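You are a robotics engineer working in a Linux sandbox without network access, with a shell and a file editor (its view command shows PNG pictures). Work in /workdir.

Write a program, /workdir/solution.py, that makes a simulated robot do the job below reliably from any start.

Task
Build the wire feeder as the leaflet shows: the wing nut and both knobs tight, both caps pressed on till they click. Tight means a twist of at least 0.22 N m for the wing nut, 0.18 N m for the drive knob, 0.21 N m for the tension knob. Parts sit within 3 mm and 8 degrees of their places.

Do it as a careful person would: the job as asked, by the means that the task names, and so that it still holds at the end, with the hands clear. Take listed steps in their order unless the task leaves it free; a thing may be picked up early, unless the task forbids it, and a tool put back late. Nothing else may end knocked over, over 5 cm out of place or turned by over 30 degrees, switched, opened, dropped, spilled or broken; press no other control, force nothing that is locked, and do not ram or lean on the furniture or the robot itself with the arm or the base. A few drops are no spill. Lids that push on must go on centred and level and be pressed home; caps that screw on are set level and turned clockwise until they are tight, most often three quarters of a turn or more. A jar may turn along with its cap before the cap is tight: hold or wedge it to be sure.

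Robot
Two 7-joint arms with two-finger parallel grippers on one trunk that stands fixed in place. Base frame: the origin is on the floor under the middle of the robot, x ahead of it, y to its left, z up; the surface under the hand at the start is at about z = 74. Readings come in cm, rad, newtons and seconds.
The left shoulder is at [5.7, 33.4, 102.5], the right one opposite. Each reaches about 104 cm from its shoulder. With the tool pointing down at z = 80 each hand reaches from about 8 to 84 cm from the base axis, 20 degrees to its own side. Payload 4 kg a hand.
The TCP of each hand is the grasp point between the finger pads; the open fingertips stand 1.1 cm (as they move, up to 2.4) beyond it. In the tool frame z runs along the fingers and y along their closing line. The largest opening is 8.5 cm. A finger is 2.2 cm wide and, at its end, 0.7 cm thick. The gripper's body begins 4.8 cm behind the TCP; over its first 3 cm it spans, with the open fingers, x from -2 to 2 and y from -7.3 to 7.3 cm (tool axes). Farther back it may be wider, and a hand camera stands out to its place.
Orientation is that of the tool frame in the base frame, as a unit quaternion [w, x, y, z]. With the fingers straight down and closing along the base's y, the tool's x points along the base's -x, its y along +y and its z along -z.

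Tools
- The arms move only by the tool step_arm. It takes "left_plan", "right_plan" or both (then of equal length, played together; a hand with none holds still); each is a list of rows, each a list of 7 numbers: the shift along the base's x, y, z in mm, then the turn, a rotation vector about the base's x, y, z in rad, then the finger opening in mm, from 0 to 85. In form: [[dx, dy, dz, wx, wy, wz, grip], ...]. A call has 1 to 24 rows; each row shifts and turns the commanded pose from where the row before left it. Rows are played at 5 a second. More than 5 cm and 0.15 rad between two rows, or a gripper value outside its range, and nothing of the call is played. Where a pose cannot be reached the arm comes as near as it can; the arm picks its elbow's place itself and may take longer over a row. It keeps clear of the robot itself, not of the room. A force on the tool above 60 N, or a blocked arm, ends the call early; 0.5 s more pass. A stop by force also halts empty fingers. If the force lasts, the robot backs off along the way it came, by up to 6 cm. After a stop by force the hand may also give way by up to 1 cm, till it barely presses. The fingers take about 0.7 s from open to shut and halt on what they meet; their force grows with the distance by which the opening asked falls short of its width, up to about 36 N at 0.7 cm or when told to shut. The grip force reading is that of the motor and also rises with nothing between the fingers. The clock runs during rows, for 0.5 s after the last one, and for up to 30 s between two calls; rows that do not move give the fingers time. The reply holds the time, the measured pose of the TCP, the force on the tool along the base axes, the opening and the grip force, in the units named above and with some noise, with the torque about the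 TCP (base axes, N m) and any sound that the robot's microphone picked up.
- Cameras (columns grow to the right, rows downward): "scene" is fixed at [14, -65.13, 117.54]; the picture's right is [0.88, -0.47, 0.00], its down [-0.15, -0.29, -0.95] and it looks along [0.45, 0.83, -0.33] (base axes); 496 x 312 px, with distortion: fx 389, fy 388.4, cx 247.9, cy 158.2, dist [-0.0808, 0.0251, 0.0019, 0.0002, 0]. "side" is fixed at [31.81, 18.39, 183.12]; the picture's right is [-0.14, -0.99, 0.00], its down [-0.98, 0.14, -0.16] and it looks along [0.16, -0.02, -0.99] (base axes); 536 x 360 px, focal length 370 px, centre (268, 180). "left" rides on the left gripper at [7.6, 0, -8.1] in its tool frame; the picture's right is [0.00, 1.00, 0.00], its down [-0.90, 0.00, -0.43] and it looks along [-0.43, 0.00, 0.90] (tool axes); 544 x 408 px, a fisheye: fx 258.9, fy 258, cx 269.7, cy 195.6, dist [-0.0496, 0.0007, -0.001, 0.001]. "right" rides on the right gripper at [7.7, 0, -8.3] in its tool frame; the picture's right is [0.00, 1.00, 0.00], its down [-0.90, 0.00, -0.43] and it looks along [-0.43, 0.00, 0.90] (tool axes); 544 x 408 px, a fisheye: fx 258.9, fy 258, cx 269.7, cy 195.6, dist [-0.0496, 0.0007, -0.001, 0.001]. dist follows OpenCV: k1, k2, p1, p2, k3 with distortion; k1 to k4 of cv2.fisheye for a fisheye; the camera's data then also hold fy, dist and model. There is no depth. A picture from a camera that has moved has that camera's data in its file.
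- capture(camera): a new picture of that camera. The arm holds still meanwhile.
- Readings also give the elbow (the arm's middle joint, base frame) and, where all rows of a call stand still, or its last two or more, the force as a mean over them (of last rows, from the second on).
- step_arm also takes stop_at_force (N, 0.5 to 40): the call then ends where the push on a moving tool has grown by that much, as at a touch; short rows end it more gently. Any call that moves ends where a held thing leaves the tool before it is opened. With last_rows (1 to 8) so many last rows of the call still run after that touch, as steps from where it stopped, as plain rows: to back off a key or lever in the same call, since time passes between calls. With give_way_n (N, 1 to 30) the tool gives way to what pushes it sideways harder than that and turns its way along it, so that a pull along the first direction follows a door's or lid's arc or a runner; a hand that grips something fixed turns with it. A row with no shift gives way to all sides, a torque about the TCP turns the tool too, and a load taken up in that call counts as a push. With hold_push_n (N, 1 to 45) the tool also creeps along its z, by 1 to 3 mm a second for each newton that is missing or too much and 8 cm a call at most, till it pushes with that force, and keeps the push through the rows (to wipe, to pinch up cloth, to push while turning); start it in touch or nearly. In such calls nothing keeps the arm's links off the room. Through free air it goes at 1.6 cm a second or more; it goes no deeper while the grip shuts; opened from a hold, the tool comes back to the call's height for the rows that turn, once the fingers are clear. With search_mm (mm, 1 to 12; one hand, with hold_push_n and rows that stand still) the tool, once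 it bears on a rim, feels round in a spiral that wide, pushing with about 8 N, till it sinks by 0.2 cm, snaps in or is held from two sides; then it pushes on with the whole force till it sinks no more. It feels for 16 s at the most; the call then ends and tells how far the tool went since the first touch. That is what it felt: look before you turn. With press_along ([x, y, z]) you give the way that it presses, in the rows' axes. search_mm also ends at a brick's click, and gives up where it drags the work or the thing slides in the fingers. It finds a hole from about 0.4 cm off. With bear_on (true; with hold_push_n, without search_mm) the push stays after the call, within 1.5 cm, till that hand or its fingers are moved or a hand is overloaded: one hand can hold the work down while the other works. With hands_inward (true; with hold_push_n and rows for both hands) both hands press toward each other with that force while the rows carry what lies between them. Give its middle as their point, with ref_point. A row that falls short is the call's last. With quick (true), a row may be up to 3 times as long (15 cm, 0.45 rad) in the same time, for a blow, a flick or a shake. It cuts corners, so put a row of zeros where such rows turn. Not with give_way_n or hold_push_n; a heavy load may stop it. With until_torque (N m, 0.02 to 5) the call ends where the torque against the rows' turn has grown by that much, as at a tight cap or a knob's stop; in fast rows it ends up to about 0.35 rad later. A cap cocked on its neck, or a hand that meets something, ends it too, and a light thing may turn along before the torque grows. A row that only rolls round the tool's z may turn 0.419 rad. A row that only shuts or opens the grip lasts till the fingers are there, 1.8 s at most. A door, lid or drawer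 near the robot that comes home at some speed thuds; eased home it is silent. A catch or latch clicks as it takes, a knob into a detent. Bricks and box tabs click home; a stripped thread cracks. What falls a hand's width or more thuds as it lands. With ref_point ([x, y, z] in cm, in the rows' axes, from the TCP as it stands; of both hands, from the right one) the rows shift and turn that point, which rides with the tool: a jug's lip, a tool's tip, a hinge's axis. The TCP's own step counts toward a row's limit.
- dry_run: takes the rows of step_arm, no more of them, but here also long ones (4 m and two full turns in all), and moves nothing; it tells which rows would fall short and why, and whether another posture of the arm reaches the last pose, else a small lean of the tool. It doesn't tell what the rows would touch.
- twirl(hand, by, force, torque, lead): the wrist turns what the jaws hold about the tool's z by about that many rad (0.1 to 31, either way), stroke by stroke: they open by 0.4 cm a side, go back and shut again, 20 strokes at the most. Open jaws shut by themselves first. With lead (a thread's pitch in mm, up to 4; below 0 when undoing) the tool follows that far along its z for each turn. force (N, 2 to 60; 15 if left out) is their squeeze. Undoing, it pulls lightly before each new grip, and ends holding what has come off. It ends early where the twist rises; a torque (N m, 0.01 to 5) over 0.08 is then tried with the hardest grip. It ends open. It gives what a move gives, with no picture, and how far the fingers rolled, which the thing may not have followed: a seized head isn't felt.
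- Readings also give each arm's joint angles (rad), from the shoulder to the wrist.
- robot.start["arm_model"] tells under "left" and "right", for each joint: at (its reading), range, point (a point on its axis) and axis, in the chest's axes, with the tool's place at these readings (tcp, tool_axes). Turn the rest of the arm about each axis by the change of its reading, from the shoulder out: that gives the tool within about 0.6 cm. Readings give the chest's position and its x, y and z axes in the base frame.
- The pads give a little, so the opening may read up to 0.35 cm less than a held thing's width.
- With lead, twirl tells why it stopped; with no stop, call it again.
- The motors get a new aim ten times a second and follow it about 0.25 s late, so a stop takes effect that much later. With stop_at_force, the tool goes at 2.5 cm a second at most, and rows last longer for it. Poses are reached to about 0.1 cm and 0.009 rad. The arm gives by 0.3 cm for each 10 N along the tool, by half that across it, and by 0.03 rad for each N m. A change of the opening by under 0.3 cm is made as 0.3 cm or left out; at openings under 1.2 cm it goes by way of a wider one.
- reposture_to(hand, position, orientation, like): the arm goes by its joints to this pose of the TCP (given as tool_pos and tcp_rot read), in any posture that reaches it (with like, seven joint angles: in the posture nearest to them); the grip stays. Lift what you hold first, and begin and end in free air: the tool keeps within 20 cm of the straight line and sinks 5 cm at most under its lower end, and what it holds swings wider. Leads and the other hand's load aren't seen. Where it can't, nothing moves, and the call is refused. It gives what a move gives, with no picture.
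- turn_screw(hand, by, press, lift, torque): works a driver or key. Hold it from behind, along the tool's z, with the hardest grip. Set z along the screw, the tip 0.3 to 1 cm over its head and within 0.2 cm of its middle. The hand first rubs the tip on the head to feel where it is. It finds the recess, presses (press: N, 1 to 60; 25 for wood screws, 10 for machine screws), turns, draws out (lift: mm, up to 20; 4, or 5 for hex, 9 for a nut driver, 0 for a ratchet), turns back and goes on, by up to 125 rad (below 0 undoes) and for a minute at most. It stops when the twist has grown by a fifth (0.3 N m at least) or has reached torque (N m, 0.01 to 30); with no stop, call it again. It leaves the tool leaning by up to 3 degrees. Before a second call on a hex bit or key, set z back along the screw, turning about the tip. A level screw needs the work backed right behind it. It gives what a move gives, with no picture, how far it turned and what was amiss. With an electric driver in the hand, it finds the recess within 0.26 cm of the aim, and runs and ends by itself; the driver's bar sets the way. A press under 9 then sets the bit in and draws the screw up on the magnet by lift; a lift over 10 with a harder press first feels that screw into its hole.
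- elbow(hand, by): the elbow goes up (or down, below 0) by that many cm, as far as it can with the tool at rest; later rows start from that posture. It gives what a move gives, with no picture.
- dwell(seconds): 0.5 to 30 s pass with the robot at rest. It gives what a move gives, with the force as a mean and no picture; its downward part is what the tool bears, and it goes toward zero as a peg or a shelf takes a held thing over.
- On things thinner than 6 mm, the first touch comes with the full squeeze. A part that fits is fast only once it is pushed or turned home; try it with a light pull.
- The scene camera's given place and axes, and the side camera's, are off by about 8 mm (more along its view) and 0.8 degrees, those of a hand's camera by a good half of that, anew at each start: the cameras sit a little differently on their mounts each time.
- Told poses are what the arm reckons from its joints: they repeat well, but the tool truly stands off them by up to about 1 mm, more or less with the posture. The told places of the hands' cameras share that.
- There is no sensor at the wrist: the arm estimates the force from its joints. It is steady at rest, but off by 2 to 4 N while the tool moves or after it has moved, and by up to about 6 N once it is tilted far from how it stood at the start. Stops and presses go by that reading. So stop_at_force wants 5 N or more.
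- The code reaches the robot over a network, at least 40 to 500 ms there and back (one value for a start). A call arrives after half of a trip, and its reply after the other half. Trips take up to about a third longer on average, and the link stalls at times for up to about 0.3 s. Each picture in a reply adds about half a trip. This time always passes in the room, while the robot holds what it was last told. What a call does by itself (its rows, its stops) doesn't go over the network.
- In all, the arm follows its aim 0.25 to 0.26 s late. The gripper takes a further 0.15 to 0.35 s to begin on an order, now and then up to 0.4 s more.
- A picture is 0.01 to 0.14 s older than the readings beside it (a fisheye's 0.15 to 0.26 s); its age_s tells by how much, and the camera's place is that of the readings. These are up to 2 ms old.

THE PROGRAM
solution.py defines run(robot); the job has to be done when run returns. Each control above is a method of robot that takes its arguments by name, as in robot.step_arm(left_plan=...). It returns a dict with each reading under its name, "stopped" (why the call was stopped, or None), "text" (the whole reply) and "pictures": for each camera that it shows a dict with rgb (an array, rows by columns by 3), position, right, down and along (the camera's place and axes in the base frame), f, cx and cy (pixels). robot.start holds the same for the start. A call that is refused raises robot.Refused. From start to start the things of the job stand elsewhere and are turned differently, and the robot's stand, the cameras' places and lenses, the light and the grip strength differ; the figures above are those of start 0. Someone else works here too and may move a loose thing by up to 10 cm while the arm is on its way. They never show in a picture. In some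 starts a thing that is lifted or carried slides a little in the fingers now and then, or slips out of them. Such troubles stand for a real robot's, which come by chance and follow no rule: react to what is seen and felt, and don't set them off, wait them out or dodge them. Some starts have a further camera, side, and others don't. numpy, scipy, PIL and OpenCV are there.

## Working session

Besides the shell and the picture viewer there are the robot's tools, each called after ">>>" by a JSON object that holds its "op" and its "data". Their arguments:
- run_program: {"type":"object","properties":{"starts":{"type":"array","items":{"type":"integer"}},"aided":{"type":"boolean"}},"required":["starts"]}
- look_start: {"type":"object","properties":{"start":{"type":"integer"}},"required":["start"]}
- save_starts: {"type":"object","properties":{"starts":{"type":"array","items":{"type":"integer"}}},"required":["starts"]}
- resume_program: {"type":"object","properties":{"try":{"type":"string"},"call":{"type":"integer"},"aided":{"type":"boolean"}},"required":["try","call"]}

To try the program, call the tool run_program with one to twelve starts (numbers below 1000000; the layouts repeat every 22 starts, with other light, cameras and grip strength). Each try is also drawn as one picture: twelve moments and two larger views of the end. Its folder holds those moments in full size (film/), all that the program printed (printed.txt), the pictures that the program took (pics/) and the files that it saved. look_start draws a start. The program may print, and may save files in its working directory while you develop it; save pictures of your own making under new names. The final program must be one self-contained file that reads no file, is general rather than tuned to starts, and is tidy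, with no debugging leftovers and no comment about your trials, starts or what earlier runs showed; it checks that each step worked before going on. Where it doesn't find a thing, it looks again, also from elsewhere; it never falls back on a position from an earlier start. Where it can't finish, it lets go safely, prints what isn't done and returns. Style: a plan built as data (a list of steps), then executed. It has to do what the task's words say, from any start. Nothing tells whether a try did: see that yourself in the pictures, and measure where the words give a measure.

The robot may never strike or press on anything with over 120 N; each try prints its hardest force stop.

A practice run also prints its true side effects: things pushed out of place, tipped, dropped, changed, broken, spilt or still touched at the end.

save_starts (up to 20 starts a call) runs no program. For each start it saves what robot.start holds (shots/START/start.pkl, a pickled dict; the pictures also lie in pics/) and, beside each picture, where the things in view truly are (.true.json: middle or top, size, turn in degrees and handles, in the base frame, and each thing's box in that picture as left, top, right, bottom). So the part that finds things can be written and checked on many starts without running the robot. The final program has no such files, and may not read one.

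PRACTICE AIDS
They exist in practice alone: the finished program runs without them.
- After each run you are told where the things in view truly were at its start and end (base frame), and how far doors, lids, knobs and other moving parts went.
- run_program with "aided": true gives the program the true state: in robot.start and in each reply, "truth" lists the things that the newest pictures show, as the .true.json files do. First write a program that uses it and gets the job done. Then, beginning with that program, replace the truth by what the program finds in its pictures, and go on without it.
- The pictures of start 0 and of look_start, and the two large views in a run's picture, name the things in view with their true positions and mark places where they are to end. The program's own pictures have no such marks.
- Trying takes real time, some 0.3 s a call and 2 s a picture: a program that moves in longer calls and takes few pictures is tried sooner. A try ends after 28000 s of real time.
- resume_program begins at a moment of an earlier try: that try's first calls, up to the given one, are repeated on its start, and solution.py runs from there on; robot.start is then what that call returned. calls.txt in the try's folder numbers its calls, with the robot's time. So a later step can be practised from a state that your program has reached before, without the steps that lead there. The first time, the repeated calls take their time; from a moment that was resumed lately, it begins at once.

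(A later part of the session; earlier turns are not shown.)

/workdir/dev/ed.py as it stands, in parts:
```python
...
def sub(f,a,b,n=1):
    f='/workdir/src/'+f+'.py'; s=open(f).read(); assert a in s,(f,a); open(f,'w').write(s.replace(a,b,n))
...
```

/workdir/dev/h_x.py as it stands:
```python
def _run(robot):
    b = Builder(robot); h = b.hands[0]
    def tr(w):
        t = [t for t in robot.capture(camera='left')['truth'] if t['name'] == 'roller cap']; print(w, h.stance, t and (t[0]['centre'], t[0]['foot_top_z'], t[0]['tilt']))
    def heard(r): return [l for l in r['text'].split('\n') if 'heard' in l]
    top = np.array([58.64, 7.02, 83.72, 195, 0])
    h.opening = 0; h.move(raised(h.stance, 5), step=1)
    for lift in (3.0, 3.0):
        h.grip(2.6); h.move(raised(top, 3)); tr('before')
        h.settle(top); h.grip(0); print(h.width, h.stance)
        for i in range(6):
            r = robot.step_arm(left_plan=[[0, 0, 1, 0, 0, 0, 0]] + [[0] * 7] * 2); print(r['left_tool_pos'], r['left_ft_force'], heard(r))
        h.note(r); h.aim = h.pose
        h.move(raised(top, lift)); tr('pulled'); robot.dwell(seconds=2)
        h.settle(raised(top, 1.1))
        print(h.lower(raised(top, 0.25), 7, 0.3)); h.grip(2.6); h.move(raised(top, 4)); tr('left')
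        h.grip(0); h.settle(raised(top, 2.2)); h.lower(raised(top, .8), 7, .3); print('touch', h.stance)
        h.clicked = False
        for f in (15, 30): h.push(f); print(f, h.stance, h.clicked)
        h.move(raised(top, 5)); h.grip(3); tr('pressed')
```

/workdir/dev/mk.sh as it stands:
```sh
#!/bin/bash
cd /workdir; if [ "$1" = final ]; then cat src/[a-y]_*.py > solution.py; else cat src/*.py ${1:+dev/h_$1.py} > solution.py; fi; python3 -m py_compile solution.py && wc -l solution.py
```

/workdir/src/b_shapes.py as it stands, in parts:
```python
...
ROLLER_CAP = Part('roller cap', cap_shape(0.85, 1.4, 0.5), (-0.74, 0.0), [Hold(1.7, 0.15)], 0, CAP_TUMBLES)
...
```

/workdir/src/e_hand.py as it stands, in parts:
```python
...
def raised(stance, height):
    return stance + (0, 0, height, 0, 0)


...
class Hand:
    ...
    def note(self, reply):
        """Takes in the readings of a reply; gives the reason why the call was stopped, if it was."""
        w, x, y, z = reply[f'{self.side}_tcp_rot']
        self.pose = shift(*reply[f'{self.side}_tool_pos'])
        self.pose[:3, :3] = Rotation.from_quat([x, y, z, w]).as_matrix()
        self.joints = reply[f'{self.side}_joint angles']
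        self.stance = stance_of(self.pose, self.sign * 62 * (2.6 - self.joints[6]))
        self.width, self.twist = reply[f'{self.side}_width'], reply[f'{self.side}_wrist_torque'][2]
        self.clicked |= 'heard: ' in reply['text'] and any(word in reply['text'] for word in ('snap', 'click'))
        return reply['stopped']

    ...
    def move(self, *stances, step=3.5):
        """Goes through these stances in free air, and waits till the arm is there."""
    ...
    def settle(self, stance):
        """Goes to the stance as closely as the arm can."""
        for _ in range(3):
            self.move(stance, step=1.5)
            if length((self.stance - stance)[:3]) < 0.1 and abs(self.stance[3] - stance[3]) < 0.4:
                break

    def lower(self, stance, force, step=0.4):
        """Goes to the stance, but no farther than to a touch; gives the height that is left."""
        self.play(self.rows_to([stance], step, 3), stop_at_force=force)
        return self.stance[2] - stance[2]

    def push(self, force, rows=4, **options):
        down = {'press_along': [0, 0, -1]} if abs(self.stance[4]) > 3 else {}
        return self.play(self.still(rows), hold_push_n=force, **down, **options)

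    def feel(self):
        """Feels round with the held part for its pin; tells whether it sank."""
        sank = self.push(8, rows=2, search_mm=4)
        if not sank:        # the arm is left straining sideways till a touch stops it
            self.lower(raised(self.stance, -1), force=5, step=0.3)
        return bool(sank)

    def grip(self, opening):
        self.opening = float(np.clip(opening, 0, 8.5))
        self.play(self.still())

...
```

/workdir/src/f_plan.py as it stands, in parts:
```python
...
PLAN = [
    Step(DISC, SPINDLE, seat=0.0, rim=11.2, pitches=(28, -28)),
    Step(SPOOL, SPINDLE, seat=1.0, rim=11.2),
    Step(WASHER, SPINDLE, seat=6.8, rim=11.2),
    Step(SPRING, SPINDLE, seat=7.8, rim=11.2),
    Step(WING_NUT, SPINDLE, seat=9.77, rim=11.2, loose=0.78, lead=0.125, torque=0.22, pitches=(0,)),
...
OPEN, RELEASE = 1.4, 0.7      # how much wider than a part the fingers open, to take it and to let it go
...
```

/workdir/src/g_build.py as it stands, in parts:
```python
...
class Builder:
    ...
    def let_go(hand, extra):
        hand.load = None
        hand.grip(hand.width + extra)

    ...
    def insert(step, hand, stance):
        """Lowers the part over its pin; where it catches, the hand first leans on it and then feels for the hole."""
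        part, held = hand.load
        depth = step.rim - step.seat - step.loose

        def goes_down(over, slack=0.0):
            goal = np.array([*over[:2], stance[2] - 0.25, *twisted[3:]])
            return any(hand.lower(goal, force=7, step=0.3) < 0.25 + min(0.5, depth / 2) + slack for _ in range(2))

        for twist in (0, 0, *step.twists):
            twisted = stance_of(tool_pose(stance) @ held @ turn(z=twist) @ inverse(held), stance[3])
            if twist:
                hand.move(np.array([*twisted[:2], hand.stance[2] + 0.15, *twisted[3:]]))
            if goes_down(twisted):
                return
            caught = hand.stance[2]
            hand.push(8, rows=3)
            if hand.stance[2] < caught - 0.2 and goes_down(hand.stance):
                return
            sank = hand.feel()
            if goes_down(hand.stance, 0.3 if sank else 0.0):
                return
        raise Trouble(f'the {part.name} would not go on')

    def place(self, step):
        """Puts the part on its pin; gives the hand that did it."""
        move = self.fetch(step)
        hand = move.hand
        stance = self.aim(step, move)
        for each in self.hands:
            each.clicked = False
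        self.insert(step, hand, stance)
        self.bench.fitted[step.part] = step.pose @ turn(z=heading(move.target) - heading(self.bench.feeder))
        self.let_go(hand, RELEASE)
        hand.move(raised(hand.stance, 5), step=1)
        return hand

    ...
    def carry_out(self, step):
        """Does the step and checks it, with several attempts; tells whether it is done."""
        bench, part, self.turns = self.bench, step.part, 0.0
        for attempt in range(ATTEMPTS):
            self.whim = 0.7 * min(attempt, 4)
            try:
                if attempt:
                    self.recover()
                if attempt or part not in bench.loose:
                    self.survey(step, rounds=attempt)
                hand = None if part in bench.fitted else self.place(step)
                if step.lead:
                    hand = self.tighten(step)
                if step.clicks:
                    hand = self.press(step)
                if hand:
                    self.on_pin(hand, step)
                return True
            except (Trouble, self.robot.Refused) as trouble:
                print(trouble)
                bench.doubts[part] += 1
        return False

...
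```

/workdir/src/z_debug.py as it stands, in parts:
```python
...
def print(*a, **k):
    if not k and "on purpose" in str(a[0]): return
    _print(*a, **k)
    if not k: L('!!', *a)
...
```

>>> {"op": "resume_program", "data": {"try": "038_start224", "call": 738, "aided": true}}

```text
start 224: the program ran to its end; ended at 1335 s after 64 calls; force stops 0; side effects: none; picture: runs/051_start224/film.png
truly, at the start (base frame, cm): brake disc middle [83.9, 44.4, 74.5], turned 148.0 degrees; small wire spool middle [58.5, 40.2, 76.9], turned -67.0 degrees; spool washer middle [71.2, 35.9, 74.5], turned 108.0 degrees; brake spring middle [78.4, 22.7, 75.0], turned 40.0 degrees; inlet guide middle [39.9, -17.4, 75.3], turned -17.0 degrees; outlet guide middle [75.4, -15.1, 75.3], turned -19.0 degrees; shaft spacer middle [69.5, 22.5, 74.5], turned -31.0 degrees; drive roll middle [64.0, -9.1, 74.6], turned -30.0 degrees; pressure arm middle [69.7, 8.8, 75.5], turned -93.0 degrees; pressure roller middle [63.9, -20.4, 74.6], turned -171.0 degrees; wing nut middle [72.8, -0.7, 74.8], turned -85.0 degrees; drive knob middle [63.1, -3.5, 75.4], turned 117.0 degrees; roller cap middle [68.8, 29.6, 74.7], turned 92.0 degrees; pivot cap middle [46.4, -3.9, 74.8], turned -132.0 degrees; tension knob middle [44.2, 5.0, 75.5], turned 109.0 degrees; feeder base middle [57.0, 14.0, 82.0], turned -90.0 degrees
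truly, at the end (base frame, cm): small wire spool middle [57.0, 21.5, 82.7], turned -88.0 degrees; spool washer middle [57.0, 21.5, 86.1], turned 96.0 degrees; brake spring middle [57.0, 21.3, 87.6], turned -4.0 degrees; inlet guide middle [57.0, 11.9, 80.1], turned -90.0 degrees; outlet guide middle [57.0, 1.9, 80.1], turned -90.0 degrees; shaft spacer middle [55.4, 7.0, 79.3], turned -49.0 degrees; drive roll middle [55.4, 7.0, 80.4], turned -5.0 degrees; pressure arm middle [60.2, 6.8, 80.3], turned -90.0 degrees; pressure roller middle [58.6, 7.0, 80.4], turned 114.0 degrees; wing nut middle [57.0, 21.5, 89.6], turned 81.0 degrees; drive knob middle [55.4, 7.0, 82.4], turned 69.0 degrees; roller cap middle [58.6, 7.0, 81.8], turned 135.0 degrees; pivot cap middle [61.8, 11.2, 80.7], turned -116.0 degrees; tension knob middle [44.2, 5.0, 75.5], turned 109.0 degrees; feeder base middle [57.0, 14.0, 82.0], turned -90.0 degrees; short tube middle [54.3, -23.7, 75.2], turned 0.0 degrees
before [ 58.64   7.    86.68 195.29   0.08] ([58.6, 7.0, 81.8], [81.0, 82.5], 0)
1.68 [ 58.55   7.02  83.72 195.17   0.1 ]
[58.58, 7.02, 83.77] [-0.5, 0.9, 0.2] []
[58.56, 7.01, 83.87] [-1.0, 0.9, -0.5] []
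[58.57, 6.99, 83.98] [-1.0, 1.0, -2.0] []
[58.56, 7.03, 84.07] [-1.0, 0.8, -2.1] []
[58.57, 7.03, 84.15] [-0.8, 0.6, -1.6] []
[58.57, 7.03, 84.25] [-1.0, 0.7, -1.6] []
pulled [ 58.62   7.03  86.78 194.7   -0.1 ] ([58.7, 7.0, 84.8], [84.1, 85.6], 0)
0.030000000000001137
left [ 58.7    6.96  87.78 194.95  -0.08] ([58.5, 7.0, 81.8], [81.0, 82.5], 0)
touch [ 58.69   6.99  84.85 195.06  -0.08]
15 [ 58.68   6.99  84.84 195.06  -0.17] False
30 [ 58.71   6.99  84.82 195.06  -0.15] False
pressed [ 58.68   7.03  88.78 195.06   0.07] ([58.6, 7.0, 81.8], [81.0, 82.5], 0)
before [ 58.69   7.04  86.72 194.95  -0.07] ([58.6, 7.0, 81.8], [81.0, 82.5], 0)
1.68 [ 58.65   6.99  83.71 195.06   0.47]
[58.65, 6.99, 83.76] [-3.2, 1.0, 0.5] []
[58.63, 6.99, 83.86] [-3.4, 0.8, 0.6] []
[58.64, 6.99, 83.96] [-3.2, 0.8, -1.0] []
[58.64, 6.98, 84.01] [-3.4, 0.9, -0.8] []
[58.62, 7.0, 84.18] [-2.6, 0.1, -1.5] []
[58.62, 7.01, 84.24] [-2.5, -0.1, -1.5] []
pulled [ 58.63   7.09  86.75 195.06  -0.23] ([58.6, 7.1, 84.8], [84.1, 85.6], 1)
0.030000000000001137
left [ 58.68   7.03  87.79 194.7   -0.23] ([58.5, 7.0, 81.8], [81.0, 82.5], 0)
touch [ 58.59   6.96  84.84 194.7   -0.11]
15 [ 58.61   6.96  84.82 194.7   -0.21] False
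30 [ 58.64   6.95  84.8  194.7   -0.3 ] False
pressed [ 58.65   7.    88.8  195.17  -0.13] ([58.6, 7.0, 81.8], [81.0, 82.5], 0)
```

```bash
cd /workdir; python3 - <<'EOF'
s=open('dev/h_x.py').read()
s=s.replace("for lift in (3.0, 3.0):","for lift in (12.0,):").replace("for i in range(6):","for i in range(1):").replace("tr('pulled'); robot.dwell(seconds=2)","h.move(top + (0, -10, 12, 0, 0)); tr('pulled'); robot.dwell(seconds=5); h.move(raised(top, 12))")
open('dev/h_x.py','w').write(s)
EOF
dev/mk.sh x
```

```text
2005 solution.py
```

>>> {"op": "resume_program", "data": {"try": "038_start224", "call": 738, "aided": true}}

```text
start 224: the program ran to its end; ended at 1302 s after 31 calls; force stops 0; side effects: none; picture: runs/052_start224/film.png
truly, at the start (base frame, cm): brake disc middle [83.9, 44.4, 74.5], turned 148.0 degrees; small wire spool middle [58.5, 40.2, 76.9], turned -67.0 degrees; spool washer middle [71.2, 35.9, 74.5], turned 108.0 degrees; brake spring middle [78.4, 22.7, 75.0], turned 40.0 degrees; inlet guide middle [39.9, -17.4, 75.3], turned -17.0 degrees; outlet guide middle [75.4, -15.1, 75.3], turned -19.0 degrees; shaft spacer middle [69.5, 22.5, 74.5], turned -31.0 degrees; drive roll middle [64.0, -9.1, 74.6], turned -30.0 degrees; pressure arm middle [69.7, 8.8, 75.5], turned -93.0 degrees; pressure roller middle [63.9, -20.4, 74.6], turned -171.0 degrees; wing nut middle [72.8, -0.7, 74.8], turned -85.0 degrees; drive knob middle [63.1, -3.5, 75.4], turned 117.0 degrees; roller cap middle [68.8, 29.6, 74.7], turned 92.0 degrees; pivot cap middle [46.4, -3.9, 74.8], turned -132.0 degrees; tension knob middle [44.2, 5.0, 75.5], turned 109.0 degrees; feeder base middle [57.0, 14.0, 82.0], turned -90.0 degrees
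truly, at the end (base frame, cm): small wire spool middle [57.0, 21.5, 82.7], turned -88.0 degrees; spool washer middle [57.0, 21.5, 86.1], turned 96.0 degrees; brake spring middle [57.0, 21.3, 87.6], turned -4.0 degrees; inlet guide middle [57.0, 11.9, 80.1], turned -90.0 degrees; outlet guide middle [57.0, 1.9, 80.1], turned -90.0 degrees; shaft spacer middle [55.4, 7.0, 79.3], turned -49.0 degrees; drive roll middle [55.4, 7.0, 80.4], turned -5.0 degrees; pressure arm middle [60.2, 6.8, 80.3], turned -90.0 degrees; pressure roller middle [58.5, 7.0, 80.4], turned 114.0 degrees; wing nut middle [57.0, 21.5, 89.6], turned 81.0 degrees; drive knob middle [55.4, 7.0, 82.4], turned 69.0 degrees; roller cap middle [58.5, 7.0, 81.8], turned 136.0 degrees; pivot cap middle [61.8, 11.2, 80.7], turned -116.0 degrees; tension knob middle [44.2, 5.0, 75.5], turned 109.0 degrees; feeder base middle [57.0, 14.0, 82.0], turned -90.0 degrees; short tube middle [54.3, -23.7, 75.2], turned 0.0 degrees
before [ 58.67   7.07  86.7  195.06   0.03] ([58.6, 7.0, 81.8], [81.0, 82.5], 0)
1.68 [ 58.65   7.01  83.67 195.06   0.14]
[58.65, 7.01, 83.72] [-0.7, 1.1, 0.4] []
pulled [ 58.65  -3.04  95.71 194.7    0.1 ] ([58.6, -3.1, 93.8], [93.1, 94.5], 0)
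-0.01999999999999602
left [ 58.69   6.97  87.75 194.93  -0.13] ([58.5, 7.0, 81.8], [81.0, 82.5], 0)
touch [ 58.68   6.97  84.84 194.93  -0.13]
15 [ 58.69   6.97  84.82 194.93  -0.11] False
30 [ 58.69   6.97  84.8  194.93  -0.2 ] False
pressed [ 58.65   7.05  88.69 194.93   0.1 ] ([58.5, 7.0, 81.8], [81.0, 82.5], 0)
```

```bash
cd /workdir; cat dev/ed.py; python3 - <<'EOF'
exec(open('dev/ed.py').read())
sub('e_hand', """        self.clicked |= 'heard: ' in reply['text'] and any(word in reply['text'] for word in ('snap', 'click'))
""", """        sounds = reply['text'].partition('heard: ')[2]
        self.clicked = (self.clicked or 'snap' in sounds or 'click' in sounds) and 'pop' not in sounds
""")
sub('e_hand', """    def feel(self):
        \"\"\"Feels round""", """    def feel(self, step):
        \"\"\"Feels round""")
sub('e_hand', "self.lower(raised(self.stance, -1), force=5, step=0.3)", "self.lower(raised(self.stance, -1), force=5, step=step)")
sub('g_build', """        depth = step.rim - step.seat - step.loose
""", """        depth = step.rim - step.seat - step.loose
        pace = 0.08 if step.clicks else 0.3     # a cap that overran a stop could click, and be torn off again
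""")
sub('g_build', "hand.lower(goal, force=7, step=0.3) < 0.25", "hand.lower(goal, force=7, step=pace) < 0.25")
sub('g_build', "sank = hand.feel()", "sank = hand.feel(pace)")
sub('g_build', """        for each in self.hands:
            each.clicked = False
""", "")
sub('g_build', """        bench, part, self.turns = self.bench, step.part, 0.0
""", """        bench, part, self.turns = self.bench, step.part, 0.0
        for hand in self.hands:
            hand.clicked = False
""")
EOF
cat > dev/h_x.py <<'EOF'

def _run(robot):
    b = Builder(robot); h = b.hands[0]; step = PLAN[13]
    def tr(w):
        t = [t for t in robot.capture(camera='left')['truth'] if t['name'] == 'roller cap']; print(w, h.stance, h.clicked, t and (t[0]['centre'], t[0]['foot_top_z'], t[0]['tilt']))
    def heard(r): return [l for l in r['text'].split('\n') if 'heard' in l]
    h.opening = 0; h.load = (ROLLER_CAP, np.eye(4))
    stance = h.stance.copy(); stance[2] = 83.62; stance[4] = 0
    b.insert(step, h, stance); tr('inserted'); top = h.stance.copy()
    b.let_go(h, RELEASE); h.move(raised(top, 4)); tr('left')
    h.grip(0); h.settle(raised(top, 2.2)); h.lower(raised(top, .8), 7, .3); print('touch', h.stance, h.clicked)
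    for f in (8, 10, 12, 15): h.push(f); print(f, h.stance, h.clicked)
    h.move(raised(top, 5)); h.grip(2.6); tr('pressed')
    top[2] = 83.72; h.settle(top); h.grip(0)
    for i in range(9):
        r = robot.step_arm(left_plan=[[0, 0, 0.8, 0, 0, 0, 0]] + [[0] * 7] * 2); print(r['left_tool_pos'], r['left_ft_force'], heard(r))
EOF
dev/mk.sh x
```

```text
import re
def sub(f,a,b,n=1):
    f='/workdir/src/'+f+'.py'; s=open(f).read(); assert a in s,(f,a); open(f,'w').write(s.replace(a,b,n))
def span(f,a,b,new):
    f='/workdir/src/'+f+'.py'; s=open(f).read(); i=s.index(a); j=s.index(b,i+1) if b else len(s); open(f,'w').write(s[:i]+new+s[j:])
2002 solution.py
```

>>> {"op": "resume_program", "data": {"try": "038_start224", "call": 728, "aided": true}}

```text
start 224: the program ran to its end; ended at 1282 s after 29 calls; force stops 0; side effects: feed clip is still touched; picture: runs/053_start224/film.png
truly, at the start (base frame, cm): brake disc middle [83.9, 44.4, 74.5], turned 148.0 degrees; small wire spool middle [58.5, 40.2, 76.9], turned -67.0 degrees; spool washer middle [71.2, 35.9, 74.5], turned 108.0 degrees; brake spring middle [78.4, 22.7, 75.0], turned 40.0 degrees; inlet guide middle [39.9, -17.4, 75.3], turned -17.0 degrees; outlet guide middle [75.4, -15.1, 75.3], turned -19.0 degrees; shaft spacer middle [69.5, 22.5, 74.5], turned -31.0 degrees; drive roll middle [64.0, -9.1, 74.6], turned -30.0 degrees; pressure arm middle [69.7, 8.8, 75.5], turned -93.0 degrees; pressure roller middle [63.9, -20.4, 74.6], turned -171.0 degrees; wing nut middle [72.8, -0.7, 74.8], turned -85.0 degrees; drive knob middle [63.1, -3.5, 75.4], turned 117.0 degrees; roller cap middle [68.8, 29.6, 74.7], turned 92.0 degrees; pivot cap middle [46.4, -3.9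, 74.8], turned -132.0 degrees; tension knob middle [44.2, 5.0, 75.5], turned 109.0 degrees; feeder base middle [57.0, 14.0, 82.0], turned -90.0 degrees
truly, at the end (base frame, cm): brake disc middle [57.0, 21.5, 79.3], turned 83.0 degrees; small wire spool middle [57.0, 21.5, 82.7], turned -88.0 degrees; spool washer middle [57.0, 21.5, 86.1], turned 96.0 degrees; brake spring middle [57.0, 21.3, 87.6], turned -4.0 degrees; inlet guide middle [57.0, 11.9, 80.1], turned -90.0 degrees; outlet guide middle [57.0, 1.9, 80.1], turned -90.0 degrees; shaft spacer middle [55.4, 7.0, 79.3], turned -49.0 degrees; drive roll middle [55.4, 7.0, 80.4], turned -5.0 degrees; pressure arm middle [60.3, 6.8, 80.9], turned -90.0 degrees; pressure roller middle [58.6, 6.9, 81.1], turned 114.0 degrees; wing nut middle [57.0, 21.5, 89.6], turned 81.0 degrees; drive knob middle [55.4, 7.0, 82.4], turned 69.0 degrees; roller cap middle [58.7, 6.9, 82.4], turned 137.0 degrees; pivot cap middle [61.8, 11.2, 81.0], turned -116.0 degrees; tension knob middle [44.2, 5.0, 75.5], turned 109.0 degrees; feeder base middle [57.0, 14.0, 82.0], turned -90.0 degrees
inserted [ 58.64   6.98  83.74 195.17  -0.1 ] False ([58.7, 7.0, 81.9], [81.1, 82.6], 0)
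left [ 58.66   6.97  87.78 195.17  -0.11] False ([58.6, 7.0, 81.9], [81.1, 82.6], 0)
touch [ 58.68   6.91  84.98 195.17  -0.  ] False
8 [ 58.68   6.91  84.95 195.17  -0.2 ] False
10 [ 58.7    6.88  84.94 195.17  -0.1 ] False
12 [ 58.68   6.92  84.84 195.17  -0.2 ] True
15 [ 58.69   6.91  84.83 195.17  -0.08] True
pressed [ 58.61   6.99  88.71 195.06  -0.1 ] True ([58.6, 7.0, 81.8], [81.0, 82.5], 0)
[58.61, 6.92, 83.77] [-2.7, 2.2, 0.3] []
[58.63, 6.98, 83.8] [-0.6, 1.0, -1.2] []
[58.63, 6.99, 83.87] [0.1, 1.5, -3.6] []
[58.63, 6.98, 83.87] [0.0, 1.8, -3.8] []
[58.65, 6.99, 83.91] [-0.4, 2.1, -6.8] []
[58.65, 7.0, 83.91] [-0.7, 2.2, -7.0] []
[58.68, 6.94, 84.39] [-0.3, 2.6, -1.2] ['heard: pop']
[58.7, 6.96, 84.29] [-0.2, 3.4, -3.2] []
[58.7, 6.97, 84.4] [0.3, 3.1, -3.4] []
```

```bash
cd /workdir; dev/mk.sh; cat dev/tr.sh dev/log.sh
```

```text
1986 solution.py
#!/bin/bash
# tr.sh RUN: troubles of each start
for d in /workdir/runs/$1_start*; do echo "== ${d##*/}"; grep -E "${2:-DROPPED|!!|WRONG|   found|ROUGH|take False|END|Traceback|Error}" $d/log.txt | sed -e 's/np.float64//g; s/array//g; s/  */ /g; s/[()]//g; s/^ *[0-9.]* //; s/ \]/]/g; s/\[ /[/g' | cut -c1-${3:-170}; done
#!/bin/bash
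# log.sh RUN START [from pattern] [width]
sed -e 's/np.float64//g; s/array//g; s/step_arm //; s/stop_at_force/saf/; s/hold_push_n/push/; s/  */ /g; s/[()]//g' /workdir/runs/$1_start$2/log.txt | grep -vE 'dry:|saf|RAISED' | sed -n "/${3:-.}/,\$p" | cut -c1-${4:-170}
```

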